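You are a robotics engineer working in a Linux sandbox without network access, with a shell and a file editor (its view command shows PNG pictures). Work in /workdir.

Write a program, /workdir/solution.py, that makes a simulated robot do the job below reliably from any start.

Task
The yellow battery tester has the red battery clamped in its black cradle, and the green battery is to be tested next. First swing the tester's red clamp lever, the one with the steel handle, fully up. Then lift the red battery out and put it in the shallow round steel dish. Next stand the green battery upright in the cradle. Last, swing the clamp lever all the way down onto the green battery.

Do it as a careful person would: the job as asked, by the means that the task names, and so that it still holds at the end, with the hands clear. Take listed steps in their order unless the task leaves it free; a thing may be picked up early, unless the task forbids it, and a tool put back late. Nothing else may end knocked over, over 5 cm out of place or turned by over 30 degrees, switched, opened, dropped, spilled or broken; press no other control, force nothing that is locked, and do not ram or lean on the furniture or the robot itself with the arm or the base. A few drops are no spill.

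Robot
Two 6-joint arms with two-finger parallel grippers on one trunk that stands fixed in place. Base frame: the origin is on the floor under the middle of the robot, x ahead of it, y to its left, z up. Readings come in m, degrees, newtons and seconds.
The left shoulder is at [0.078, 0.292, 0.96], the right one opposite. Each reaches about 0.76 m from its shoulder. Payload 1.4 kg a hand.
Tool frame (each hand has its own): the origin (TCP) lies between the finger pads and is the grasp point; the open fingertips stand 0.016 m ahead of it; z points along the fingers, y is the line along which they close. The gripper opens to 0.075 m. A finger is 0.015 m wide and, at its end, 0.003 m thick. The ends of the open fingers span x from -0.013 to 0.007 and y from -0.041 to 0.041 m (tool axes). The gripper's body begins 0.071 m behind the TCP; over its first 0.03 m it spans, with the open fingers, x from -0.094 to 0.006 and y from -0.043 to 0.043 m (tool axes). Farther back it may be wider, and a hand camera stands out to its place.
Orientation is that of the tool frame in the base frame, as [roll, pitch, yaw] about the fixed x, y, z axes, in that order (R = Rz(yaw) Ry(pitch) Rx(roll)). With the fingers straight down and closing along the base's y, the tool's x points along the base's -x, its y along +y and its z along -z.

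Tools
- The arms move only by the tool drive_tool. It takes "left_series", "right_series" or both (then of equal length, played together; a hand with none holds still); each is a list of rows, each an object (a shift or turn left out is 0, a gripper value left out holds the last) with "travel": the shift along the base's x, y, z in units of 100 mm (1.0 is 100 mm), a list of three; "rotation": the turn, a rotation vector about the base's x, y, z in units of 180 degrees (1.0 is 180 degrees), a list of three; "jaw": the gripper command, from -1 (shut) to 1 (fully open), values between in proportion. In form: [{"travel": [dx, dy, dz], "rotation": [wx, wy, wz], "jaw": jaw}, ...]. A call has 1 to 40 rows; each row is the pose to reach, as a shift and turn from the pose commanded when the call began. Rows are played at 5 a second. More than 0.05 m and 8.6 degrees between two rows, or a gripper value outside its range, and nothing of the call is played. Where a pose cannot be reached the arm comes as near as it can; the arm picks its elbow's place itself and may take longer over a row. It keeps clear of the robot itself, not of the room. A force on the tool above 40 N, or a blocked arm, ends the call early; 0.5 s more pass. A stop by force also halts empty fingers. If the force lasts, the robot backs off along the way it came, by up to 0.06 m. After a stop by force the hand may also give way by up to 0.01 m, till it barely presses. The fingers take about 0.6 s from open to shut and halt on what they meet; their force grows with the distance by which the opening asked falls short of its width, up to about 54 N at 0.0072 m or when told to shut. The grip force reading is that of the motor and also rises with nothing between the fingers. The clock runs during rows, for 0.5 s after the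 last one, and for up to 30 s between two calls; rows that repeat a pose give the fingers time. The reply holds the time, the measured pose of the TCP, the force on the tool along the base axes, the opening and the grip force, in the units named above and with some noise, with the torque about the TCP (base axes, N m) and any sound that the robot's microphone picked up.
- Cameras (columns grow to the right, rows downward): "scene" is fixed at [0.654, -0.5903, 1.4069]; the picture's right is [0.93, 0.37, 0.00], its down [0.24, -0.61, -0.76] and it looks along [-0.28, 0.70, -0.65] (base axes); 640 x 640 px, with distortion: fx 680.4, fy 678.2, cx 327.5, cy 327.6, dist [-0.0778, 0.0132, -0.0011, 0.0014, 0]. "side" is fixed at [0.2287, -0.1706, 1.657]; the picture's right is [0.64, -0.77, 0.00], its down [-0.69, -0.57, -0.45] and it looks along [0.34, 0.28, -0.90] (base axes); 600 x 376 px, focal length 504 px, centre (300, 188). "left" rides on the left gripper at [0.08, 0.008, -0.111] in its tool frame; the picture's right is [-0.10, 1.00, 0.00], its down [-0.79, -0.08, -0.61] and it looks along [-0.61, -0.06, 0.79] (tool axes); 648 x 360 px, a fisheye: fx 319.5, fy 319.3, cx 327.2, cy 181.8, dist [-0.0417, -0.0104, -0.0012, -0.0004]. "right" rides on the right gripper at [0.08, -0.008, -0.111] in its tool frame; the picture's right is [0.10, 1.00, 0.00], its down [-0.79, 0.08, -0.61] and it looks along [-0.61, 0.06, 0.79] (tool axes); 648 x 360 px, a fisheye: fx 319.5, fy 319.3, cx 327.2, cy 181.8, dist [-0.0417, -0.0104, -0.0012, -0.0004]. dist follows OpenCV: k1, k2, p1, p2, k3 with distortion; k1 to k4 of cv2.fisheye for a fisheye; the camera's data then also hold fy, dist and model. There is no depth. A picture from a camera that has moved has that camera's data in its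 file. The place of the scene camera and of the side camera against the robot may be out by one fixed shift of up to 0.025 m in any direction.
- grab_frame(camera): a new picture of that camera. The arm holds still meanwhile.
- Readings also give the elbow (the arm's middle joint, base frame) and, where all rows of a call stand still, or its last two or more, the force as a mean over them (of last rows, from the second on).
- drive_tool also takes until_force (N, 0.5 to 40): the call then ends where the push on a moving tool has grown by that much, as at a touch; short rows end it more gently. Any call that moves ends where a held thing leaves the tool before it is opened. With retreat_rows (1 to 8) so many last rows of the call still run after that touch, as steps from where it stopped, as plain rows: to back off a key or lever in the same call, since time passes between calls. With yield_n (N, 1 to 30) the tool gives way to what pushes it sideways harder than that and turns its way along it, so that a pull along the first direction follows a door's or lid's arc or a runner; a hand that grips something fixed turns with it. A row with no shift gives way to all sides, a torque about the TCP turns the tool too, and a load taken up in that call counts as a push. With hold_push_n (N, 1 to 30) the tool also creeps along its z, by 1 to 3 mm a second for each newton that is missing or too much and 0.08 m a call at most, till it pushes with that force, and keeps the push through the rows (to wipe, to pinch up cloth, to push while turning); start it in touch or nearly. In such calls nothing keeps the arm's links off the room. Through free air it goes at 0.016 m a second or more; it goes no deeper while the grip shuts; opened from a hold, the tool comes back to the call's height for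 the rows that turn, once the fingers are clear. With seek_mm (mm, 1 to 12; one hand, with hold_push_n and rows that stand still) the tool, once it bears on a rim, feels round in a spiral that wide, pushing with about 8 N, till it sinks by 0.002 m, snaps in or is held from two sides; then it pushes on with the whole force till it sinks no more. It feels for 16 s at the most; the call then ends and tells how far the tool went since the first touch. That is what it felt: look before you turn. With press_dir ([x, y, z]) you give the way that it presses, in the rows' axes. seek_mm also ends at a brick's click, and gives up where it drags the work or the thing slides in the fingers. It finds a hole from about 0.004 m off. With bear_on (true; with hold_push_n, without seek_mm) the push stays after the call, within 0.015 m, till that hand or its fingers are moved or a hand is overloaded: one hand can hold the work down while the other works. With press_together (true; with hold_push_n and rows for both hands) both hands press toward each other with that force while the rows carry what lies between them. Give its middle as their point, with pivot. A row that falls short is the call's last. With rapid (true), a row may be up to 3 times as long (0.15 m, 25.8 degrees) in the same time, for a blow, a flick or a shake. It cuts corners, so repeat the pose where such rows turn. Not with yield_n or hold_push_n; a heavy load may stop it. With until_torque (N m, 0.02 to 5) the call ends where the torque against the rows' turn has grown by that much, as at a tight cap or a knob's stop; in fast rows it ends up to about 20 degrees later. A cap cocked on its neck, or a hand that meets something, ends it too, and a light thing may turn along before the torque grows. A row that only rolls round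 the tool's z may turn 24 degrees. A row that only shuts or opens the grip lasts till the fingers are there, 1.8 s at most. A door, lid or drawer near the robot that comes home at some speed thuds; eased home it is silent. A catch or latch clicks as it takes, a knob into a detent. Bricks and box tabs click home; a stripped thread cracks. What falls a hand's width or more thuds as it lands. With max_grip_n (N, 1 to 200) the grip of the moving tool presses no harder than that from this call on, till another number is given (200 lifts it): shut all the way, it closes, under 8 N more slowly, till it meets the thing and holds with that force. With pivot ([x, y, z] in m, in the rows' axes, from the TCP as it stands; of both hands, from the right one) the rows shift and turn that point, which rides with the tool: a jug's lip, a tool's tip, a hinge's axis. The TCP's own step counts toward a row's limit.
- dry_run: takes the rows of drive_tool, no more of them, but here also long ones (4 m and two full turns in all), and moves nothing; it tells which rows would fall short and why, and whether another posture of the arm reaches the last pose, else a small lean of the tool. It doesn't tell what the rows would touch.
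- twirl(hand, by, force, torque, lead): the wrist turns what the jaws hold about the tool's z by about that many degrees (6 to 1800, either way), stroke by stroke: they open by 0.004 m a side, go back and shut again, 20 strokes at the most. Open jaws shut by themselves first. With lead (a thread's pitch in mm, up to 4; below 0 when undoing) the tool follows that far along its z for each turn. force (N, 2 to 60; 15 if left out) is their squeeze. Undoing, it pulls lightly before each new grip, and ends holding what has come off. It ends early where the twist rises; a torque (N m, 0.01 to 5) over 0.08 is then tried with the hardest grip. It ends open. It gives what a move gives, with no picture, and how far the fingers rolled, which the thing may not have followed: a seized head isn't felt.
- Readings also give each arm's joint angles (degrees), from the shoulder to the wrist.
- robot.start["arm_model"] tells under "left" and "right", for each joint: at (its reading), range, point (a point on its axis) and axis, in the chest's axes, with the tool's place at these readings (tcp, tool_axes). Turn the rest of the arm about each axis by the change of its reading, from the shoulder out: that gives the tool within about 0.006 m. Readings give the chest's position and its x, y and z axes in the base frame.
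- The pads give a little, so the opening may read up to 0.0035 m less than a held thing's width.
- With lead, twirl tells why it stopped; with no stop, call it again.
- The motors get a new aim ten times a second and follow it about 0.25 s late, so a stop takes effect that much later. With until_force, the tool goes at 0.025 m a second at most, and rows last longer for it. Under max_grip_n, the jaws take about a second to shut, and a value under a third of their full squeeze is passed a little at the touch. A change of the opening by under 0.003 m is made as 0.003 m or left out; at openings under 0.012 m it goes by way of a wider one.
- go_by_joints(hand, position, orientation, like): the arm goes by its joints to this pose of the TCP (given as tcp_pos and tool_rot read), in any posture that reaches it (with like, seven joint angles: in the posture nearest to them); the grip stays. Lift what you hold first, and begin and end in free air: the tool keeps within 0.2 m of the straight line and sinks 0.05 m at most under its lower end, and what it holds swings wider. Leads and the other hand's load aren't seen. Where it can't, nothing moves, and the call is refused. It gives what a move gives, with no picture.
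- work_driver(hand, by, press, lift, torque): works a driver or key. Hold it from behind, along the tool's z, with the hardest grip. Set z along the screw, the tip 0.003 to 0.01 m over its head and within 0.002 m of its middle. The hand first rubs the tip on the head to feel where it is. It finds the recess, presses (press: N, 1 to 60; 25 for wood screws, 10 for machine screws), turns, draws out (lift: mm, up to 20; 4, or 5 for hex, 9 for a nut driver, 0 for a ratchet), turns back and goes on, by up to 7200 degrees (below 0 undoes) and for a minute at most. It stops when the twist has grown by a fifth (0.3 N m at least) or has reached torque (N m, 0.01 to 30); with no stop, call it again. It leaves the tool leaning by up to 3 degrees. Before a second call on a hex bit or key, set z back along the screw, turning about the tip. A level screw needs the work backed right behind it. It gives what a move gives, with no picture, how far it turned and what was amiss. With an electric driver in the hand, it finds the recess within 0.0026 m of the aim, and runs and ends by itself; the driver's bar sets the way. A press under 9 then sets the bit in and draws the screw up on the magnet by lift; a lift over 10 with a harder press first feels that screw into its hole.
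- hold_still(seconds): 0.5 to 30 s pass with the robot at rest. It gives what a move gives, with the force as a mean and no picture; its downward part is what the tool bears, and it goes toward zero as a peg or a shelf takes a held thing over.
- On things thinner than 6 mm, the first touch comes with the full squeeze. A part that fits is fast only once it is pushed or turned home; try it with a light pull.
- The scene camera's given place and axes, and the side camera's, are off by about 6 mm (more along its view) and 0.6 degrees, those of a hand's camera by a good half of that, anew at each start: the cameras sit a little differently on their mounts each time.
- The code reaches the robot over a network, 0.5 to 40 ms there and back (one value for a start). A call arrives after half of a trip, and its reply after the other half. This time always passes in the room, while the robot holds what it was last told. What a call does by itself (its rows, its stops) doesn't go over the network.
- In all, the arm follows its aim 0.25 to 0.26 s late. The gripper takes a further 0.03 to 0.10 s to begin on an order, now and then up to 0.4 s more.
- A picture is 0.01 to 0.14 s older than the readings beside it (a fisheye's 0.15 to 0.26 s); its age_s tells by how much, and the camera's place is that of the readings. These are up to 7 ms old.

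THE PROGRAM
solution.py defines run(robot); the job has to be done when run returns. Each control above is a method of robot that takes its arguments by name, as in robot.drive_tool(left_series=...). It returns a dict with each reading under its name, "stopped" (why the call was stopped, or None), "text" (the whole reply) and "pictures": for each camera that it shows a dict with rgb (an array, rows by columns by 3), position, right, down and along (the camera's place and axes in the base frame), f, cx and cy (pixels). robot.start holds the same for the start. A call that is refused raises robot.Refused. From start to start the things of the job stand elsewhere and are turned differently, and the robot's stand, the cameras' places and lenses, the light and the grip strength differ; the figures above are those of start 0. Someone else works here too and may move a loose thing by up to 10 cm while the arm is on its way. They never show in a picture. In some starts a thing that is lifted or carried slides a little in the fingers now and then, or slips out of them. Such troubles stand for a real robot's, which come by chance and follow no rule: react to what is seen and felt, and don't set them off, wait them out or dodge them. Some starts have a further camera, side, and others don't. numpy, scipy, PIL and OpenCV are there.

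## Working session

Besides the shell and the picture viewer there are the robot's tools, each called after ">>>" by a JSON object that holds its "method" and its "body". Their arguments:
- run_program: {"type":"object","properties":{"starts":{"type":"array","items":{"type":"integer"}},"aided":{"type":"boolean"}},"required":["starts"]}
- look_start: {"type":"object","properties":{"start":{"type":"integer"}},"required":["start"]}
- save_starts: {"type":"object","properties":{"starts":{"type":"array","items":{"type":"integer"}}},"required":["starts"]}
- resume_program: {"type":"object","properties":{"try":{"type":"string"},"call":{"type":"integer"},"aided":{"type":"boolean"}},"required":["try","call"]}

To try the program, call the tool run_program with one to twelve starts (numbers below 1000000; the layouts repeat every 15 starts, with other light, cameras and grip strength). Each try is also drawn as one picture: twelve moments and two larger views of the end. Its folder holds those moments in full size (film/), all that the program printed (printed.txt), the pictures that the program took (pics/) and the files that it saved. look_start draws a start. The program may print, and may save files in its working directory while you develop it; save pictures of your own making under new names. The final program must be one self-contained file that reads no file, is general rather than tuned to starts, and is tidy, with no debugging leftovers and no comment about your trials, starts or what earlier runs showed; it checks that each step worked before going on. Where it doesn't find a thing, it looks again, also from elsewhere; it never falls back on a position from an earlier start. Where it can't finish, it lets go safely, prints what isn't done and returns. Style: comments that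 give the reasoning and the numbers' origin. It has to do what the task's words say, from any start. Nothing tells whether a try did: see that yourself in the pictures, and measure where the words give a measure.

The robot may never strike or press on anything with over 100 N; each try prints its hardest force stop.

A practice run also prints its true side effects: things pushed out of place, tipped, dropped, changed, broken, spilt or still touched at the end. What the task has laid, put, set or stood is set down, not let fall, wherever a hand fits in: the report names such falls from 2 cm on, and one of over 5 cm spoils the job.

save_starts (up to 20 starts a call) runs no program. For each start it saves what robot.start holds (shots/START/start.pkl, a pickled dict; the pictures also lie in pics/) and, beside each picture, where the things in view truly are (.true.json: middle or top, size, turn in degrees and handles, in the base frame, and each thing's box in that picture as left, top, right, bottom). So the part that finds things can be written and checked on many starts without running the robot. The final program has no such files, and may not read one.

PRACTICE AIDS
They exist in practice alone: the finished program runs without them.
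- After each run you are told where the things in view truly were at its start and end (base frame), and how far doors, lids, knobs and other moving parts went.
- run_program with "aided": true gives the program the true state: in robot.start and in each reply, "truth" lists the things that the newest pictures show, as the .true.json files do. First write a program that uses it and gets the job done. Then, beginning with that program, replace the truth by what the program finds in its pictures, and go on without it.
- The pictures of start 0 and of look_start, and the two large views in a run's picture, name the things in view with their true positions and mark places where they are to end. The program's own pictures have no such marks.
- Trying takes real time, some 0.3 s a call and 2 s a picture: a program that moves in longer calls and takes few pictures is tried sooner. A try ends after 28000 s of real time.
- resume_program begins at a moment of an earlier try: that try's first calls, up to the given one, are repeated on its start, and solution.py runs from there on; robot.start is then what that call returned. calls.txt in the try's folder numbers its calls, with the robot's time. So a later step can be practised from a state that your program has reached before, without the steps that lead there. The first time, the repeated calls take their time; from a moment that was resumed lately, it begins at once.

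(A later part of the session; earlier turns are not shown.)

```bash
cd /workdir && ls && wc -l parts/*.py && cat parts/10_geom.py parts/20_solid.py parts/30_view.py
```

```text
build.sh
cal.pkl
cal1.py
cal2.py
cal3.py
cal4.py
catch.py
dev.py
exp
ident.py
ident2.py
kin.py
lv.sh
o1.txt
o2.txt
old
ov.py
parts
pics
runs
shots
solution.py
start0
still.py
summ.py
t_find.py
t_off.py
t_plan.py
t_reach.py
v
zoom.py
   86 parts/10_geom.py
  116 parts/20_solid.py
  253 parts/30_view.py
  135 parts/40_find.py
  224 parts/50_hand.py
   88 parts/60_bench.py
  591 parts/70_job.py
   88 parts/95_dev.py
 1581 total
from collections import namedtuple
from functools import cached_property
from itertools import islice

import cv2
import numpy as np
from scipy.ndimage import gaussian_filter1d, map_coordinates
from scipy.spatial import ConvexHull
from scipy.spatial.transform import Rotation

# ---------------------------------------------------------------- poses (4 x 4 matrices)

UP = np.array([0.0, 0.0, 1.0])


def pose(position=(0, 0, 0), rotation=np.eye(3)):
    T = np.eye(4)
    T[:3, :3], T[:3, 3] = rotation, position
    return T


def turn(axes, degrees):
    return Rotation.from_euler(axes, degrees, degrees=True).as_matrix()


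def spin(vector):
    return Rotation.from_rotvec(vector).as_matrix()


def spin_of(R):
    return Rotation.from_matrix(R).as_rotvec()


def inv(T):
    return pose(-T[:3, :3].T @ T[:3, 3], T[:3, :3].T)


def apply(T, points):
    return np.asarray(points, float) @ T[:3, :3].T + T[:3, 3]


def shifted(T, by):
    return pose(T[:3, 3] + by, T[:3, :3])


def backed(T, distance):
    """A tool pose drawn back along its fingers."""
    return shifted(T, -distance * T[:3, 2])


def with_point(rotation, tool_point, point):
    """The tool pose with that rotation which has `tool_point` at `point`."""
    return pose(point - rotation @ tool_point, rotation)


def unit(v):
    return v / (np.linalg.norm(v, axis=-1, keepdims=True) + 1e-12)


def bearing(v):
    return np.degrees(np.arctan2(v[1], v[0]))


def wrap(degrees):
    return (degrees + 180) % 360 - 180


def lean(T):
    """Degrees between a pose's z and the vertical."""
    return np.degrees(np.arccos(np.clip(T[2, 2], -1, 1)))


def apart(a, b):
    """The level distance between two points."""
    return np.hypot(a[0] - b[0], a[1] - b[1])


def gap(A, B):
    """Shift and rotation vector that take pose A to pose B."""
    return B[:3, 3] - A[:3, 3], spin_of(B[:3, :3] @ A[:3, :3].T)


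def aim(tilt, yaw):
    """Fingers closing level, leaning `tilt` degrees from straight down toward the bearing `yaw`."""
    return turn("z", yaw) @ turn("y", 180 - tilt)


# ---------------------------------------------------------------- shapes

PAINTS = ["yellow", "red", "green", "dark"]  # paints whose edges can be measured


class Solid:
    """A convex piece of one paint. "plain" shows no paint; "unknown" hides whatever is behind it."""

    def __init__(self, paint, corners):
        self.paint, self.corners = paint, np.asarray(corners, float)
        self.faces = np.unique(ConvexHull(self.corners).equations.round(7), axis=0)

    def depth(self, origin, rays):
        """Distance along each ray to the solid; infinite where the ray misses it."""
        slope = rays @ self.faces[:, :3].T
        slope[slope == 0] = 1e-12
        t = -(self.faces[:, :3] @ origin + self.faces[:, 3]) / slope
        enter, leave = np.where(slope < 0, t, 0).max(1), np.where(slope > 0, t, np.inf).min(1)
        return np.where(enter < leave, enter, np.inf)

    def distance(self, points):
        """How far the points lie outside (a little too low off edges); below 0 inside."""
        return (points @ self.faces[:, :3].T + self.faces[:, 3]).max(1)

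    @cached_property
    def cloud(self):
        """Points on the surface, about 8 mm apart."""
        axes = [np.linspace(low, high, int((high - low) / 0.008) + 2)
                for low, high in zip(self.corners.min(0), self.corners.max(0))]
        grid = np.stack(np.meshgrid(*axes), -1).reshape(-1, 3)
        return np.vstack([self.corners[::3], grid[np.abs(self.distance(grid) + 0.002) < 0.003]])


def block(paint, xs, ys, zs, radius=0.0):
    """A box between these limits, its edges rounded by `radius`."""
    centres = np.array([(x, y, z) for x in xs for y in ys for z in zs], float)
    if radius == 0:
        return Solid(paint, centres)
    outward = np.sign(centres - centres.mean(0))
    octant = unit(np.array([(i, j, 3 - i - j) for i in range(4) for j in range(4 - i)], float))
    return Solid(paint, (centres[:, None] + radius * outward[:, None] * (octant - 1)).reshape(-1, 3))


def drum(paint, x, y, *rings, sides=32):
    """A round upright piece from its (radius, height) rings."""
    angles = np.arange(sides) * 2 * np.pi / sides
    return Solid(paint, [(x + r * np.cos(a), y + r * np.sin(a), z) for r, z in rings for a in angles])


def placed(solids, T):
    return [Solid(solid.paint, apply(T, solid.corners)) for solid in solids]


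# Sizes in m, measured on the things themselves. The tester's frame has its origin on the bench
# under the middle of the cradle, x from the cradle to the lever's post, and z up.
BENCH = 0.78  # height of the bench top
CRADLE_FLOOR, CRADLE_RIM = 0.027, 0.039
HINGE = np.array([0.037, 0.0, 0.094])
LEVER_UP = 100.0  # degrees from lying on a battery to the upper stop
CELL_RADIUS, CELL_LENGTH = 0.0164, 0.0582  # a D cell without its plus nub
CELL_WEIGHT = 1.3  # N
DISH_RIM, DISH_HEIGHT, DISH_BASE, DISH_FLOOR = 0.0615, 0.027, 0.040, 0.004

TESTER_MIDDLE = np.array([0.021, -0.044, 0.015])
BUTTON = np.array([-0.0122, -0.0844, 0.0357])
TESTER = [
    block("yellow", (-0.0342, 0.076), (-0.1192, 0.031), (0, 0.0222), radius=0.006),
    *[block("plain", xs, ys, (0.0222, CRADLE_RIM)) for side in ((-0.0238, -0.019), (0.019, 0.0238))
      for xs, ys in ((side, (-0.0238, 0.0238)), ((-0.0238, 0.0238), side))],  # the cradle's walls
    block("plain", (-0.019, 0.019), (-0.019, 0.019), (0.0222, CRADLE_FLOOR)),
    block("plain", (0.0322, 0.0426), (-0.0068, 0.0068), (0.0222, 0.092)),  # post
    drum("plain", 0.041, -0.0793, (0.0292, 0.0222), (0.0292, 0.0315)),  # dial
    drum("plain", *BUTTON[:2], (0.0133, 0.0222), (0.0133, 0.0253)),  # the test button's collar
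    drum("red", *BUTTON[:2], (0.0096, 0.0253), (0.0096, BUTTON[2])),
    *[drum("plain", 0.0563, y, (0.0087, 0.0222), (0.0087, 0.024), (0.003, 0.031), sides=16)
      for y in (0.006, -0.024)],  # lamps
]
# The lever's frame has its origin in the hinge, and is the tester's when the lever is down.
LEVER = [
    block("red", (-0.0502, 0.0), (-0.0083, 0.0083), (-0.001, 0.0025)),
    drum("plain", -0.037, 0, (0.0075, -0.007), (0.0075, -0.001), sides=16),  # brass contact
    *[block("plain", xs, (-0.0034, 0.0034), (0.0025, 0.026)) for xs in ((-0.0495, -0.043), (-0.0155, -0.009))],
    Solid("plain", [(x, y, z) for y in (-0.0034, 0.0034)
                    for x, z in ((-0.0495, 0.026), (-0.040, 0.0335), (-0.0185, 0.0335), (-0.009, 0.026))]),
]
# A battery's frame has its origin in its middle and z toward its plus end.
CELL = {paint: [drum(paint, 0, 0, (CELL_RADIUS - 0.001, -CELL_LENGTH / 2), (CELL_RADIUS, 0.001 - CELL_LENGTH / 2),
                     (CELL_RADIUS, CELL_LENGTH / 2 - 0.001), (CELL_RADIUS - 0.001, CELL_LENGTH / 2))]
        for paint in ("red", "green")}


def lever_pose(tester, angle):
    return tester @ pose(HINGE, turn("y", angle))


def gripper(opening, paint="unknown"):
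    """The two wedge-shaped fingers and the slide behind them, in the tool's frame."""
    solids = [block("unknown", (-0.094, 0.008), (-opening / 2 - 0.032, opening / 2 + 0.032), (-0.1, -0.038))]
    for side in (-1, 1):
        # Cross-sections from the tip back: z, inner face, outer face, far edge.
        cuts = [[(x, side * (opening / 2 + y), z)
                 for x, y in ((0.006, inner), (0.006, outer), (far, inner), (far, inner + 0.002))]
                for z, inner, outer, far in ((0.0165, 0.0001, 0.0034, -0.0048), (-0.003, 0.0001, 0.0056, -0.0212),
                                             (-0.04, 0.0046, 0.0198, -0.0545))]
        solids += [Solid(paint, cuts[0] + cuts[1]), Solid(paint, cuts[1] + cuts[2])]
    return solids


# What else of a hand can touch things, from the robot's description and pictures of the other hand.
HAND_BODY = [
    block("unknown", (-0.094, 0.008), (-0.055, 0.055), (-0.105, -0.062)),
    block("unknown", (-0.085, 0.0), (-0.04, 0.04), (-0.24, -0.105)),  # wrist
    block("unknown", (0.0, 0.1), (-0.02, 0.02), (-0.133, -0.1)),  # the camera on its stalk
]
DISH_WALL = drum("plain", 0, 0, (DISH_RIM, DISH_HEIGHT), ((DISH_BASE + DISH_RIM) / 2, DISH_HEIGHT / 2), sides=48).corners

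# ---------------------------------------------------------------- pictures


class View:
    """One picture with its lens, its place and a map of each paint's strength."""

    def __init__(self, picture, camera):
        self.camera, self.rgb = camera, np.asarray(picture["rgb"], np.float32)
        axes = np.array([picture["right"], picture["down"], picture["along"]], float).T
        self.T = pose(picture["position"], Rotation.from_matrix(axes).as_matrix())
        self.f = np.array([picture["f"], picture.get("fy", picture["f"])], float)
        self.centre = np.array([picture["cx"], picture["cy"]], float)
        self.fisheye = picture.get("model") == "fisheye"
        self.dist = np.array(picture.get("dist", np.zeros(5)), float)
        self.size = np.array(self.rgb.shape[1::-1])
        self.blockers = []  # (solids, pose) of what is known to stand in the way

        # Most of the room is grey, so the middling colour of the paler pixels is the cast.
        flat = self.rgb[::4, ::4].reshape(-1, 3)
        top = flat.max(1)
        pale = flat[(top > 50) & (top < 245) & (flat.min(1) > 0.6 * top)]
        if len(pale) > 100:
            self.rgb = self.rgb / np.median(pale / pale.mean(1, keepdims=True), axis=0).astype(np.float32)
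        r, g, b = np.moveaxis(cv2.GaussianBlur(self.rgb, (0, 0), 0.6), 2, 0)
        top = np.maximum(np.maximum(r, g), b)
        self.grey = (r + g + b) / 3
        # Differences of channels are linear in a blurred edge's mix, which keeps the edge in place.
        self.paint = {"yellow": np.minimum(r, g) - b, "red": r - np.maximum(g, b),
                      "green": g - np.maximum(r, b), "dark": -self.grey}
        self.mask = {"yellow": (self.paint["yellow"] > 0.33 * top + 5) & (g > 0.68 * r) & (g < 1.1 * r),
                     "red": self.paint["red"] > 0.36 * top + 5,
                     "green": self.paint["green"] > 0.15 * top + 4}

    def pixels(self, points):
        """Pixels of points given in the camera's axes."""
        x, y, z = np.moveaxis(points, -1, 0)
        k = self.dist
        if self.fisheye:
            r = np.hypot(x, y) + 1e-12
            t = np.minimum(np.arctan2(r, z), 1.5)
            s = t * (1 + t**2 * (k[0] + t**2 * (k[1] + t**2 * (k[2] + t**2 * k[3])))) / r
            u, v = s * x, s * y
        else:
            z = np.maximum(z, 0.5 * np.hypot(x, y) + 1e-9)  # the lens formula folds back far outside
            x, y = x / z, y / z
            r2 = x * x + y * y
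            s = 1 + r2 * (k[0] + r2 * (k[1] + r2 * k[4]))
            u = s * x + 2 * k[2] * x * y + k[3] * (r2 + 2 * x * x)
            v = s * y + k[2] * (r2 + 2 * y * y) + 2 * k[3] * x * y
        return np.stack([u, v], -1) * self.f + self.centre

    def rays(self, pixels):
        """Directions of pixels in the camera's axes."""
        K = np.array([[self.f[0], 0, self.centre[0]], [0, self.f[1], self.centre[1]], [0, 0, 1]])
        undistort = cv2.fisheye.undistortPoints if self.fisheye else cv2.undistortPoints
        flat = undistort(np.asarray(pixels, float).reshape(-1, 1, 2), K, self.dist).reshape(-1, 2)
        return unit(np.c_[flat, np.ones(len(flat))])

    def project(self, points):
        return self.pixels(apply(inv(self.T), points))

    def on_level(self, pixel, height):
        """Where a pixel's ray comes down to that height, or None if it doesn't."""
        ray = self.T[:3, :3] @ self.rays(pixel)[0]
        reach = (height - self.T[2, 3]) / min(ray[2], -1e-9)
        return self.T[:3, 3] + reach * ray if 0.03 < reach < 2.5 else None

    def inside(self, pixels, margin=2):
        ok = ((pixels >= margin) & (pixels <= self.size - 1 - margin)).all(-1)
        if self.fisheye:  # the lens's circle ends at about one focal length from the centre
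            ok &= np.linalg.norm((pixels - self.centre) / self.f, axis=-1) < 0.98
        return ok

    def first_hit(self, pieces, pixels):
        """For each pixel the index of the nearest of these (solid, pose) pairs; -1 for none."""
        rays = self.rays(pixels) @ self.T[:3, :3].T
        nearest, index = np.full(len(rays), np.inf), np.full(len(rays), -1)
        for i, (solid, T) in enumerate(pieces):
            depth = solid.depth(apply(inv(T), self.T[:3, 3]), rays @ T[:3, :3])
            index[depth < nearest] = i
            nearest = np.minimum(nearest, depth)
        return index

    def scene(self, solids, T, others=()):
        return [(s, P) for group, P in [(solids, T), *others, *self.blockers] for s in group]

    def outline(self, solid, T, spacing):
        """Points on a solid's outline: ends of their edge, share along it, pixels, outward normals."""
        corners = apply(inv(self.T) @ T, solid.corners)
        if corners[:, 2].min() < 0.004:
            return None
        a = cv2.convexHull((1000 * corners[:, :2] / corners[:, 2:]).astype(np.float32), returnPoints=False)[:, 0]
        b = np.roll(a, -1)
        ends = np.r_[0, np.cumsum(np.linalg.norm(self.pixels(corners[b]) - self.pixels(corners[a]), axis=1))]
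        along = np.arange(spacing / 2, min(ends[-1], 3000), spacing)
        if len(along) < 3:
            return None
        k = np.searchsorted(ends, along) - 1
        share = ((along - ends[k]) / (ends[k + 1] - ends[k]))[:, None]
        a, b = a[k], b[k]
        points = corners[a] + share * (corners[b] - corners[a])
        pixels = self.pixels(points)
        tangent = unit(self.pixels(points + 1e-4 * unit(corners[b] - corners[a])) - pixels)
        return a, b, share, pixels, np.c_[tangent[:, 1], -tangent[:, 0]]

    def edges(self, solids, T, others=(), spacing=3.0):
        """The paint edges that a thing at T would show: points on it, normals, and the paint inside."""
        pieces = self.scene(solids, T, others)
        paints = np.array([s.paint for s, _ in pieces] + ["room"])
        rows = []
        for i, solid in enumerate(solids):
            line = self.outline(solid, T, spacing) if solid.paint != "unknown" else None
            if line is not None:
                a, b, share, pixels, normals = line
                points = solid.corners[a] + share * (solid.corners[b] - solid.corners[a])
                rows.append(np.c_[np.full(len(a), i), points, pixels, normals][self.inside(pixels, 4)])
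        rows = np.vstack(rows) if rows else np.zeros((0, 8))
        if len(rows) == 0:
            return np.zeros((0, 3)), np.zeros((0, 2)), np.array([], str)
        own, points, pixels, normals = rows[:, 0].astype(int), rows[:, 1:4], rows[:, 4:6], rows[:, 6:8]
        probes = np.vstack([pixels + d * normals for d in (-2.5, -0.7, 0.7, 2.5)])
        hits = self.first_hit(pieces, probes).reshape(4, -1)
        deep, inner, outer, far = paints[hits]
        inner_shows, outer_shows = np.isin(inner, PAINTS), np.isin(outer, PAINTS)
        keep = (hits[1] == own) & (inner != outer) & (deep == inner) & (far == outer) & (outer != "unknown")
        keep &= inner_shows | outer_shows
        normals = np.where(inner_shows[:, None], normals, -normals)
        return points[keep], normals[keep], np.where(inner_shows, inner, outer)[keep]

    def find_edges(self, pixels, normals, paints, reach):
        """Offsets along the normals at which each paint ends, and which of them were found."""
        steps = np.arange(-reach - 3, reach + 3.01, 0.5)
        where = pixels[:, None] + steps[None, :, None] * normals[:, None]
        offsets, found = np.zeros(len(pixels)), np.zeros(len(pixels), bool)
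        for paint in set(paints):
            k = np.flatnonzero(paints == paint)
            at = [where[k, :, 1], where[k, :, 0]]
            fall = -gaussian_filter1d(map_coordinates(self.paint[paint], at, order=1, mode="nearest"),
                                      1.4, axis=1, order=1)
            peaks = (fall[:, 6:-6] >= np.maximum(fall[:, 5:-7], fall[:, 7:-5])) & (fall[:, 6:-6] > 1.2)
            worth = peaks * fall[:, 6:-6] * np.exp(-0.5 * (steps[6:-6] / reach) ** 2)
            if paint in self.mask:  # the paint must show just inside, and should be gone just outside
                shown = map_coordinates(self.mask[paint].astype(np.float32), at, order=1, mode="nearest")
                worth *= (np.maximum(shown[:, 3:-9], shown[:, 1:-11]) > 0.3) * (1.25 - shown[:, 11:-1])
            j, n = worth.argmax(1) + 6, np.arange(len(k))
            before, peak, after = fall[n, j - 1], fall[n, j], fall[n, j + 1]
            bend = np.minimum(before - 2 * peak + after, -1e-6)
            offsets[k] = steps[j] + 0.5 * np.clip(0.5 * (before - after) / bend, -1, 1)
            found[k] = worth.max(1) > 0
        return offsets, found

    def fit(self, solids, guess, slack, others=(), reaches=(14, 10, 7, 5, 3, 3, 2, 2), start=None, spacing=3.0):
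        """Pose near `guess` at which a thing's paint edges lie on those of the picture.

        slack: how far the guess may be out, along (m) and about (degrees) the thing's own axes.
        Returns the pose, the share of its edges that are matched, and their number.
        """
        slack = np.r_[slack[:3], np.radians(slack[3:])]
        T = guess if start is None else start
        share = count = 0
        for reach in reaches:
            points, normals, paints = self.edges(solids, T, others, spacing)
            if len(points) < 8:
                return T, 0.0, 0
            pixels = self.project(apply(T, points))
            offsets, found = self.find_edges(pixels, normals, paints, reach)
            nudges = [pose(d[:3], spin(d[3:])) for d in 1e-5 * np.eye(6)]
            J = np.stack([((self.project(apply(T @ N, points)) - pixels) * normals).sum(1) / 1e-5
                          for N in nudges], 1)
            astray = inv(guess) @ T
            astray = np.r_[astray[:3, 3], spin_of(astray[:3, :3])]
            step, scale = np.zeros(6), max(0.7, reach / 4)
            for _ in range(6):
                # Neighbouring points err together, so each counts as if it were 2 px uncertain.
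                weight = found / (1 + ((offsets - J @ step) / scale) ** 2) / max(2.0, scale) ** 2
                step = np.linalg.solve(J.T @ (J * weight[:, None]) + np.diag(slack ** -2),
                                       J.T @ (weight * offsets) - astray / slack ** 2)
            T = T @ pose(step[:3], spin(step[3:]))
            count = int((found & (np.abs(offsets - J @ step) < 1.3)).sum())
            share = count / len(points)
        return T, share, count

    def draw(self, solids, T, others):
        """The paint that the camera would see about a thing: its box in the picture, paints, and which are its own."""
        lines = [line[3] for line in (self.outline(s, T, 4.0) for s in solids) if line is not None]
        if not lines:
            return None
        low = np.clip(np.vstack(lines).min(0) - 6, 0, self.size).astype(int)
        high = np.clip(np.vstack(lines).max(0) + 7, 0, self.size).astype(int)
        if (high - low).min() < 8:
            return None
        stride = max(1, int(np.sqrt(np.prod(high - low) / 1500)))
        u, v = np.meshgrid(np.arange(low[0], high[0], stride), np.arange(low[1], high[1], stride))
        pieces = self.scene(solids, T, others)
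        hits = self.first_hit(pieces, np.c_[u.ravel(), v.ravel()] + (stride - 1) / 2).reshape(u.shape)
        hits = hits.repeat(stride, 0).repeat(stride, 1)[:high[1] - low[1], :high[0] - low[0]]
        paints = np.array([s.paint for s, _ in pieces] + ["room"])[hits]
        return np.s_[low[1]:high[1], low[0]:high[0]], paints, (hits >= 0) & (hits < len(solids))

    def agreement(self, solids, T, others=()):
        """From 0 to 1: how well the patches of paint of a thing at T cover those in the picture."""
        drawing = self.draw(solids, T, others)
        if drawing is None:
            return 0.0
        box, paints, own = drawing
        both = either = 0
        for paint in {s.paint for s in solids} & set(self.mask):
            mine, seen = own & (paints == paint), self.mask[paint][box]
            both += (mine & seen).sum()
            either += (mine | (seen & (paints != paint) & (paints != "unknown"))).sum()
        return both / (either + 10)

    def slide(self, solids, T, reach, others=()):
        """Moves a thing across the picture, by up to `reach` pixels, to where its paint is seen."""
        drawing = self.draw(solids, T, others)
        if drawing is None or drawing[2].sum() < 20:
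            return T
        (rows, columns), paints, own = drawing
        score = np.zeros((2 * reach + 1,) * 2, np.float32)
        for paint in {s.paint for s in solids} & set(self.mask):
            stencil = np.select([own & (paints == paint), (paints == paint) | (paints == "unknown")], [1, 0], -0.7)
            seen = np.pad(self.mask[paint], reach)[rows.start:rows.stop + 2 * reach,
                                                   columns.start:columns.stop + 2 * reach]
            score += cv2.matchTemplate(seen.astype(np.float32), stencil.astype(np.float32), cv2.TM_CCORR)
        away = np.hypot(*np.mgrid[-reach:reach + 1, -reach:reach + 1]) / reach
        dv, du = np.unravel_index((score * (1 - 0.15 * away) - away).argmax(), score.shape)
        middle = np.argwhere(own).mean(0)[::-1] + (columns.start, rows.start)
        before, after = self.rays([middle, middle + (du - reach, dv - reach)]) @ self.T[:3, :3].T
        return shifted(T, (after - before) * np.linalg.norm(T[:3, 3] - self.T[:3, 3]))

    def locate(self, solids, guess, slack, others=(), reach=40, spacing=3.0):
        """Like fit, for a guess that may be `reach` pixels out; the best of several beginnings."""
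        tries = [self.fit(solids, guess, slack, others, (6, 4, 3, 2, 2), spacing=spacing)]
        if tries[0][1] < 0.9:
            near = self.slide(solids, guess, reach, others)
            sight = near[:3, 3] - self.T[:3, 3]
            for farther in (0, 0.08, -0.08):
                tries.append(self.fit(solids, guess, slack, others, start=shifted(near, farther * sight),
                                      spacing=spacing))
                if tries[-1][1] > 0.85:
                    break
        return max(tries, key=lambda t: t[1] * t[2])

    def cover(self, others):
        """A mask of the pixels that these things and the blockers take up."""
        mask = np.zeros(self.grey.shape, np.uint8)
        for solid, T in self.scene([], None, others):
            line = self.outline(solid, T, 3.0)
            if line is not None:
                cv2.fillPoly(mask, [line[3].round().astype(np.int32)], 1)
        return cv2.dilate(mask, np.ones((5, 5), np.uint8))
```

```bash
cd /workdir && cat parts/40_find.py
```

```text
# ---------------------------------------------------------------- finding things

WORK_AREA = np.array([[0.18, -0.6], [0.86, 0.6]])  # the part of the bench that the arms reach


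def in_work_area(point):
    return point is not None and (WORK_AREA[0] < point[:2]).all() and (point[:2] < WORK_AREA[1]).all()


def blobs(view, paint, height, smallest, largest):
    """Patches of a paint with about the right area (m^2), as points at that height over the bench."""
    mask = cv2.morphologyEx(view.mask[paint].astype(np.uint8), cv2.MORPH_CLOSE, np.ones((3, 3), np.uint8))
    _, _, stats, centres = cv2.connectedComponentsWithStats(mask)
    for pixels, centre in zip(stats[1:, cv2.CC_STAT_AREA], centres[1:]):
        point = view.on_level(centre, BENCH + height) if pixels > 40 and view.inside(centre) else None
        if in_work_area(point):
            if smallest < pixels * (np.linalg.norm(point - view.T[:3, 3]) / view.f[0]) ** 2 < largest:
                yield centre, point


def upright(T):
    """The same place and heading, standing on the bench."""
    return pose((T[0, 3], T[1, 3], BENCH), turn("z", bearing(T[:3, 0])))


def tester_parts(tester, angle, cell=None):
    """What stands on the tester, as (solids, pose) pairs."""
    parts = [(LEVER, lever_pose(tester, angle))]
    if cell:
        parts.append((CELL[cell], seat(tester)))
    return parts


def seat(tester):
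    """The pose of a battery that stands in the cradle."""
    return tester @ pose((0, 0, CRADLE_FLOOR + CELL_LENGTH / 2))


def find_tester(view, angle, cell, slack):
    """The tester at any place and heading in one view: (pose, matched edge points), or None."""
    best = None
    for _, point in blobs(view, "yellow", 0.02, 0.002, 0.03):
        guesses = []
        for yaw in range(-180, 180, 15):
            T = pose(rotation=turn("z", yaw))
            T = upright(shifted(T, point - apply(T, TESTER_MIDDLE)))
            T = view.slide(TESTER, T, 30, tester_parts(T, angle, cell))
            guesses.append((view.agreement(TESTER, T, tester_parts(T, angle, cell)), T))
        for _, T in sorted(guesses, key=lambda guess: -guess[0])[:3]:
            for reaches in ((12, 9, 7, 5), (5, 3, 2, 2)):  # what stands on it moves along between rounds
                T, share, count = view.fit(TESTER, upright(T), slack, tester_parts(T, angle, cell), reaches, T)
            if share > 0.7 and count > 50 and (best is None or count * share > best[0]):
                best = (count * share, T, count)
    return best and best[1:]


def find_lever(view, tester, others):
    """The lever's angle and its merit, or None: its red plate is fitted with only the hinge free."""
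    slack = [0.0006] * 3 + [0.3, 30, 0.3]
    likely = sorted(range(0, 110, 6), key=lambda a: -view.agreement(LEVER, lever_pose(tester, a), others))[:3]
    fits = [view.fit(LEVER, lever_pose(tester, a), slack, others, (6, 4, 3, 2, 2), spacing=1.5) for a in likely]
    T, share, count = max(fits, key=lambda fit: fit[1] * fit[2])
    along = tester[:3, :3].T @ T[:3, 0]
    return (np.degrees(np.arctan2(-along[2], along[0])), share) if share > 0.6 and count > 12 else None


def cell_pose(middle, axis):
    side = unit(np.cross(axis, (1, 0, 0) if abs(axis[2]) > 0.7 else UP))
    return pose(middle, np.c_[np.cross(side, axis), side, axis])


def fit_cell(view, paint, guess, others, shift=0.012, lean=3.0, reach=40):
    """A battery near a guess: (pose, merit from 0 to 1), or None."""
    T, share, count = view.locate(CELL[paint], guess, [shift] * 3 + [lean, lean, 1], others, reach, spacing=2.0)
    merit = share * view.agreement(CELL[paint], T, others)
    return (T, merit) if share > 0.65 and count > 18 and merit > 0.5 else None


def find_cells(view, paint, others):
    """Every battery of that paint in one view, standing or lying: a list of (pose, merit)."""
    found = []
    for pixel, _ in blobs(view, paint, 0.025, 0.0002, 0.005):
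        guesses = []
        for height, axis in [(CELL_LENGTH / 2, UP)] + [(CELL_RADIUS, turn("z", a)[:, 0]) for a in range(0, 180, 20)]:
            middle = view.on_level(pixel, BENCH + height)
            if middle is not None:
                T = view.slide(CELL[paint], cell_pose(middle, axis), 25, others)
                guesses.append((view.agreement(CELL[paint], T, others), T))
        best = sorted(guesses[1:], key=lambda guess: -guess[0])[:2]
        fits = [fit_cell(view, paint, T, others, lean=3.0 if T[2, 2] > 0.7 else 8.0, reach=15)
                for agreement, T in guesses[:1] + best if agreement > 0.4]
        if any(fits):
            found.append(max(filter(None, fits), key=lambda fit: fit[1]))
    return found


def ring_scores(view, xs, ys, radius, height, hidden):
    """For each place on a level grid, how much of a circle about it lies on edges that run its way."""
    grid = np.stack([*np.meshgrid(xs, ys), np.full((len(ys), len(xs)), height)], -1)
    pixels = view.project(grid).astype(np.float32)
    grey = np.log(cv2.GaussianBlur(view.grey, (0, 0), 0.7) + 25)
    du, dv = (cv2.remap(cv2.Sobel(grey, cv2.CV_32F, *d) / 8, pixels, None, cv2.INTER_LINEAR) for d in ((1, 0), (0, 1)))
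    by_y, by_x = np.gradient(pixels, axis=(0, 1))
    slope = (du * by_x[..., 0] + dv * by_x[..., 1]) + 1j * (du * by_y[..., 0] + dv * by_y[..., 1])
    shown = view.inside(pixels) & (cv2.remap(hidden, pixels, None, cv2.INTER_NEAREST) == 0)
    # With doubled angles, bright and dark edges count alike and the bench's straight slots cancel out.
    edge = shown * np.minimum(np.hypot(du, dv) / 0.025, 1) * np.exp(2j * np.angle(slope))
    cell = xs[1] - xs[0]
    n = int(radius / cell) + 4
    y, x = np.mgrid[-n:n + 1, -n:n + 1] * cell
    ring = np.exp(-0.5 * ((np.hypot(x, y) - radius) / 0.0013) ** 2)
    ring /= ring.sum()

    def around(values, kernel):
        return cv2.filter2D(values.astype(np.float32), -1, kernel.astype(np.float32), borderType=cv2.BORDER_CONSTANT)

    twice = 2 * np.arctan2(y, x)
    total = around(edge.real, ring * np.cos(twice)) + around(edge.imag, ring * np.sin(twice))
    return total / np.maximum(around(shown, ring), 0.7)


def find_dish(view, others, area=WORK_AREA, rises=(0.0,)):
    """The middle of the dish's underside and its score: the best match of its rim and its floor's edge."""
    xs, ys = (np.arange(low - 0.065, high + 0.065, 0.0015) for low, high in area.T)
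    hidden = view.cover(others)
    best = (None, 0.0)
    for rise in rises:
        score = (0.6 * ring_scores(view, xs, ys, DISH_RIM, BENCH + rise + DISH_HEIGHT, hidden)
                 + 0.4 * ring_scores(view, xs, ys, DISH_BASE, BENCH + rise + DISH_FLOOR, hidden))
        j, i = np.unravel_index(score.argmax(), score.shape)
        if score[j, i] > best[1]:
            best = (np.array([xs[i], ys[j], BENCH + rise]), float(score[j, i]))
    return best
```

```bash
cd /workdir && cat parts/50_hand.py parts/60_bench.py
```

```text
# ---------------------------------------------------------------- the arms

WIDEST = 0.075  # the jaws' full opening
JOINTS = [0, 1, 3, 4, 5, 6]  # the third of the seven readings is no joint
# From the joints' lag behind their command: N m per radian under load, and the lag that friction leaves.
STIFFNESS = np.array([80.0, 80.0, 80.0, 10.0, 10.0, 10.0])
FRICTION_LAG = np.radians([0.22, 0.65, 0.55, 0.42, 0.4, 0.35])
MOST_STRAIN = np.radians(7.5)  # at about 10 degrees behind its command a joint counts as blocked


class Trouble(Exception):
    """A step didn't work; the text says what was seen."""


class Arm:
    """The joints of one arm, from the robot's own model."""

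    def __init__(self, model, chest):
        self.at = np.radians(model["at"])[JOINTS]
        self.low, self.high = np.radians(model["range"])[JOINTS].T
        self.points = apply(chest, model["point"])[JOINTS]
        self.axes = unit(np.array(model["axis"])[JOINTS] @ chest[:3, :3].T)
        self.tool = chest @ pose(model["tcp"], Rotation.from_matrix(np.transpose(model["tool_axes"])).as_matrix())

    def forward(self, angles):
        """Tool poses and Jacobians for rows of joint angles."""
        T = np.tile(np.eye(4), (len(angles), 1, 1))
        points, axes = [], []
        for k in range(6):
            points.append(T[:, :3, :3] @ self.points[k] + T[:, :3, 3])
            axes.append(T[:, :3, :3] @ self.axes[k])
            joint = np.tile(np.eye(4), (len(angles), 1, 1))
            joint[:, :3, :3] = spin(np.outer(angles[:, k] - self.at[k], self.axes[k]))
            joint[:, :3, 3] = self.points[k] - joint[:, :3, :3] @ self.points[k]
            T = T @ joint
        T = T @ self.tool
        points, axes = np.stack(points, 2), np.stack(axes, 2)
        return T, np.concatenate([np.cross(axes, T[:, :3, 3:] - points, axis=1), axes], 1)

    def inverse(self, poses):
        """Joint angles for these poses, and the degrees that each has to spare (below 0: out of reach)."""
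        poses = np.asarray(poses)
        angles = np.tile(np.radians([0.0, 45, 60, 50, 90, 0]), (len(poses), 1))  # elbow up, wrist straight
        heading = np.arctan2(*(poses[:, :2, 3] - self.points[0, :2]).T[::-1])
        angles[:, 0] = heading * self.axes[0, 2]
        weight = np.array([1, 1, 1, 0.2, 0.2, 0.2])
        for _ in range(40):
            T, J = self.forward(angles)
            error = weight * np.c_[poses[:, :3, 3] - T[:, :3, 3],
                                   spin_of(poses[:, :3, :3] @ T[:, :3, :3].transpose(0, 2, 1))]
            if np.abs(error).max() < 1e-5:
                break
            Jt = (J * weight[:, None]).transpose(0, 2, 1)
            step = np.linalg.solve(Jt @ Jt.transpose(0, 2, 1) + 2e-5 * np.eye(6), Jt @ error[..., None])[..., 0]
            step *= np.minimum(1, 0.35 / (np.abs(step).max(1, keepdims=True) + 1e-12))
            angles = np.clip(angles + step, self.low - 0.1, self.high + 0.1)
        spare = np.degrees(np.minimum(angles - self.low, self.high - angles)).min(1)
        return angles, np.where(np.abs(error).max(1) < 5e-4, spare, -10.0)


def between(start, waypoints, step):
    """Poses on straight lines through the waypoints, at most `step` and 5 degrees apart."""
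    poses = []
    for end in waypoints:
        shift, rotation = gap(start, end)
        n = int(np.ceil(max(1, np.linalg.norm(shift) / step, np.degrees(np.linalg.norm(rotation)) / 5)))
        poses += [pose(start[:3, 3] + shift * i / n, spin(rotation * i / n) @ start[:3, :3]) for i in range(1, n + 1)]
        start = end
    return poses


class Hand:
    """One arm with its gripper and camera.

    The readings are some millimetres and degrees out. `offset` and `twist`, measured with the hand's
    camera, turn them into the pose that the tool really has among the things on the bench.
    """

    def __init__(self, robot, side):
        self.robot, self.side, self.reply = robot, side, robot.start
        self.arm = Arm(robot.start["arm_model"][side],
                       pose(robot.start["chest position"], np.transpose(robot.start["chest axes"])))
        self.offset, self.twist, self.located = np.zeros(3), np.eye(3), False
        self.mount, self.mount_known = inv(self.reading) @ View(robot.start["pictures"][side], side).T, False
        self.friction = np.array([-FRICTION_LAG, FRICTION_LAG])  # each joint's lag going down and going up
        self.lag = np.zeros(6)  # how far friction keeps each joint behind its command
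        self.strain = np.zeros(6)  # how much further the command leads because the hand bears on something
        self.other = None
        self.gripping = False
        self.carrying = None  # the paint of the battery in the jaws
        self.cell = np.eye(4)  # and its pose in the tool's frame

    def value(self, name):
        return np.array(self.reply[f"{self.side}_{name}"], float)

    @property
    def reading(self):
        return pose(self.value("tcp_pos"), turn("xyz", self.value("tool_rot")))

    @property
    def pose(self):
        return shifted(self.reading @ pose(rotation=self.twist), self.offset)

    @property
    def position(self):
        return self.pose[:3, 3]

    @property
    def opening(self):
        return float(self.value("opening"))

    def correct(self, true_pose):
        read = self.reading
        self.offset, self.twist = true_pose[:3, 3] - read[:3, 3], read[:3, :3].T @ true_pose[:3, :3]
        self.located = True

    def solve(self, poses):
        return self.arm.inverse([shifted(T, -self.offset) @ pose(rotation=self.twist.T) for T in poses])

    def spare(self, poses):
        """For planning: an elbow bent by under 20 degrees buys no more reach, and friction rules the arm."""
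        angles, spare = self.solve(poses)
        return np.minimum(spare, (np.degrees(angles[:, 2]) - 20) / 3)

    def sweep(self, start, end):
        """Poses from one to the other with the joints turning evenly, which keeps them within their limits."""
        first, last = self.solve([start, end])[0]
        n = int(np.abs(last - first).max() / np.radians(8)) + 2
        poses = self.arm.forward(np.linspace(first, last, n + 1)[1:-1])[0]
        return [shifted(T @ pose(rotation=self.twist), self.offset) for T in poses] + [end]

    def calibrate(self, view):
        """Finds the camera's true place on the hand from the outline of the open fingers."""
        view.T, view.blockers = self.pose @ self.mount, []
        fingers = gripper(self.opening, "dark")
        slack = [0.004] * 3 + [0.3] * 3  # the stated error of the mount
        fits = [view.fit(fingers, self.pose, slack, reaches=(reach, 12, 8, 6, 4, 3, 2, 2)) for reach in (12, 24)]
        T, share, _ = max(fits, key=lambda fit: fit[1])
        if share > 0.75:
            self.mount, self.mount_known = inv(T) @ view.T, True

    def see(self, picture=None):
        """A view through this hand's camera; the picture lags, so the hand must have come to rest."""
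        view = View(picture or self.robot.grab_frame(camera=self.side)["pictures"][self.side], self.side)
        if not self.mount_known and self.opening > 0.06:
            self.calibrate(view)
        view.T, view.blockers = self.pose @ self.mount, [(gripper(max(self.opening, 0.001)), self.pose)]
        return view

    def send(self, steps, opening=None, **options):
        """Plays (shift, rotation vector) rows, each counted from the present command."""
        jaw = {} if opening is None else {"jaw": float(np.clip(2 * opening / WIDEST - 1, -1, 1))}
        rows = [{"travel": (10 * d).tolist(), "rotation": (w / np.pi).tolist(), **jaw} for d, w in steps]
        self.reply = self.robot.drive_tool(**{f"{self.side}_series": rows}, **options)
        if self.reply["stopped"]:  # a stop takes both arms' commands back to where they are
            for hand in (self, self.other):
                hand.reply, hand.lag, hand.strain = self.reply, np.zeros(6), np.zeros(6)
        if self.carrying and self.opening < 1.4 * CELL_RADIUS:
            paint, self.carrying = self.carrying, None
            raise Trouble(f"the {paint} battery left the fingers")
        if self.reply["stopped"] or "out of reach" in self.reply["text"]:
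            raise Trouble(f"the {self.side} arm didn't finish a move ({self.reply['stopped'] or 'out of reach'})")

    def grip(self, force=200):
        """Shuts the jaws with no more than that force; returns the width of what they hold."""
        self.gripping = True
        self.send([(np.zeros(3), np.zeros(3))] * 3, 0.0, max_grip_n=force)
        return self.opening

    def release(self):
        """Takes the strain off, and opens the jaws by 13 mm a side."""
        self.relax()
        self.gripping, self.carrying = False, None
        self.send([(np.zeros(3), np.zeros(3))] * 3, self.opening + 0.026, max_grip_n=200)

    def move(self, *waypoints, step=0.015, touching=False, push=None, torque=(0, 0, 0), opening=None):
        """Moves through the waypoints, each joint's command leading by its friction.

        touching: what the hand falls short is remembered as strain, to be taken back by a later push.
        push, torque: what the tool is to exert at the end; the soft joints' commands have to lead for that.
        """
        poses = between(self.pose, waypoints, step)
        angles, spare = self.solve([self.pose] + poses)
        if spare[1:].min() < min(spare[0], 0) - 1.5:
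            raise Trouble(f"the {self.side} arm can't reach there")
        strain = self.strain
        if push is not None:
            strain = self.arm.forward(angles[-1:])[1][0].T @ np.r_[push, torque] / STIFFNESS
            strain *= min(1, MOST_STRAIN / (np.abs(strain).max() + 1e-9))
        commands, lag = [angles[0] + self.lag + self.strain], self.lag
        for i in range(1, len(angles)):
            # A joint that hardly has to move isn't pushed through its friction, or it would hunt.
            heed = np.clip((angles[i] - angles[i - 1]) / np.radians(0.06), -1, 1)
            lag = lag + np.abs(heed) * (np.where(heed > 0, self.friction[1], self.friction[0]) - lag)
            commands.append(angles[i] + lag + self.strain + (strain - self.strain) * i / len(poses))
        # At 3 degrees a joint and row the arm doesn't swing, and a row stays under the limit of 0.05 m.
        rows = [row for a, b in zip(commands, commands[1:])
                for row in np.linspace(a, b, int(np.abs(b - a).max() / np.radians(3)) + 2)[1:]]
        commanded = list(self.arm.forward(np.array(commands[:1] + rows))[0])
        for i in range(0, len(rows), 38):
            base, *part = commanded[i:i + 39]
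            self.send([gap(base, row) for row in part + part[-1:] * 2], opening)  # two rows to come to rest
        behind = commands[-1] - strain - self.solve([self.pose])[0][0]
        self.lag = np.clip(behind, *self.friction) if touching else behind
        self.strain = strain + behind - self.lag
        if not touching and push is None:  # friction differs by start and by load, so it is learnt on the way
            limits = np.array([[-3.0, -0.1], [0.1, 3.0]])[..., None] * FRICTION_LAG
            for known, (low, high) in zip(self.friction, limits):
                known += 0.6 * (np.abs(lag - known) < 0.1 * FRICTION_LAG) * (np.clip(behind, low, high) - known)

    def go(self, *waypoints, within=0.002, **options):
        """Moves in free air, and takes out what is left of the error at the end."""
        self.move(*waypoints, **options)
        for _ in range(4):
            shift, rotation = gap(self.pose, waypoints[-1])
            if np.linalg.norm(shift) < within and np.linalg.norm(rotation) < np.radians(2):
                break
            self.move(waypoints[-1], step=0.006)

    def relax(self):
        """Takes the command back to where the hand is, so that it doesn't jump when it lets go."""
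        if self.strain.any():
            self.move(self.pose, push=np.zeros(3))


# ---------------------------------------------------------------- what is known about the bench


class Bench:
    """Where the things are, in a frame that the first sight of the tester fixes."""

    def __init__(self, hands):
        self.hands = hands
        self.tester = None
        self.angle = 0.0  # of the lever
        self.cells = {"red": None, "green": None}
        self.dish = None

    def cell(self, paint):
        holder = next((hand for hand in self.hands if hand.carrying == paint), None)
        return holder.pose @ holder.cell if holder else self.cells[paint]

    def loose(self, paint):
        return self.cells[paint] is not None and all(hand.carrying != paint for hand in self.hands)

    def seated(self, paint):
        """Whether that battery stands in the cradle; on its rim it would be 12 mm higher."""
        if not self.loose(paint):
            return False
        T, home = self.cells[paint], seat(self.tester)
        return apart(T[:3, 3], home[:3, 3]) < 0.01 and abs(T[2, 3] - home[2, 3]) < 0.007 and lean(T) < 10

    def in_dish(self, paint):
        return (self.loose(paint) and self.dish is not None
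                and apart(self.cells[paint][:3, 3], self.dish) < DISH_BASE - 0.005)

    def grounded(self, view, T):
        """A battery seen from afar, moved along the line of sight till it rests on the bench or in the dish."""
        floor = DISH_FLOOR if self.dish is not None and apart(T[:3, 3], self.dish) < DISH_BASE else 0
        sight = T[:3, 3] - view.T[:3, 3]
        height = BENCH + floor + (CELL_LENGTH / 2 if abs(T[2, 2]) > 0.7 else CELL_RADIUS)
        return shifted(T, sight * np.clip((height - T[2, 3]) / min(sight[2], -1e-6), -0.05, 0.05))

    def move_tester(self, T):
        if self.tester is None:  # till it is looked for, the red battery is taken to be where the task says
            self.tester, self.cells["red"] = T, seat(T)
        for paint in self.cells:
            if self.seated(paint):
                self.cells[paint] = T @ inv(self.tester) @ self.cells[paint]
        self.tester = T

    def things(self, *but):
        """The painted things, other than those named, as (solids, pose) pairs."""
        if self.tester is None:
            return []
        things = {"tester": (TESTER, self.tester), "lever": (LEVER, lever_pose(self.tester, self.angle))}
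        things.update({paint: (CELL[paint], self.cell(paint)) for paint in self.cells})
        return [thing for name, thing in things.items() if name not in but and thing[1] is not None]

    def obstacles(self, hand, *but):
        """Points all over the other hand and the known things that aren't in this one."""
        things = self.things(*but, hand.carrying) + [(hand_solids(hand.other.opening), hand.other.pose)]
        points = [apply(T, solid.cloud) for solids, T in things for solid in solids]
        if self.dish is not None:
            points.append(DISH_WALL + self.dish)
        return np.vstack(points)


def clearance(solids, poses, obstacles, floor=BENCH):
    """The least room between solids at these poses and the obstacles or the bench."""
    least = np.inf
    for T in poses:
        points = apply(inv(T), obstacles)
        points = points[np.linalg.norm(points, axis=1) < 0.26]
        for solid in solids:
            least = min(least, apply(T, solid.corners)[:, 2].min() - floor, solid.distance(points).min(initial=np.inf))
    return least


def hand_solids(opening):
    return gripper(opening)[1:] + HAND_BODY


def rest_pose(cell, place, yaw, standing):
    """The tool's pose, heading `yaw`, at which a battery held at `cell` stands or lies on `place`."""
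    axis = cell[:3, 2]
    tilt = np.degrees(np.arctan2(-axis[0], -axis[2]))
    R = aim(tilt if standing else tilt % 180 - 90, yaw)
    axis = R @ axis
    R = spin(np.cross(axis, UP if standing else unit(axis * (1, 1, 0)))) @ R
    return with_point(R, cell[:3, 3], place + UP * (CELL_LENGTH / 2 if standing else CELL_RADIUS))
```

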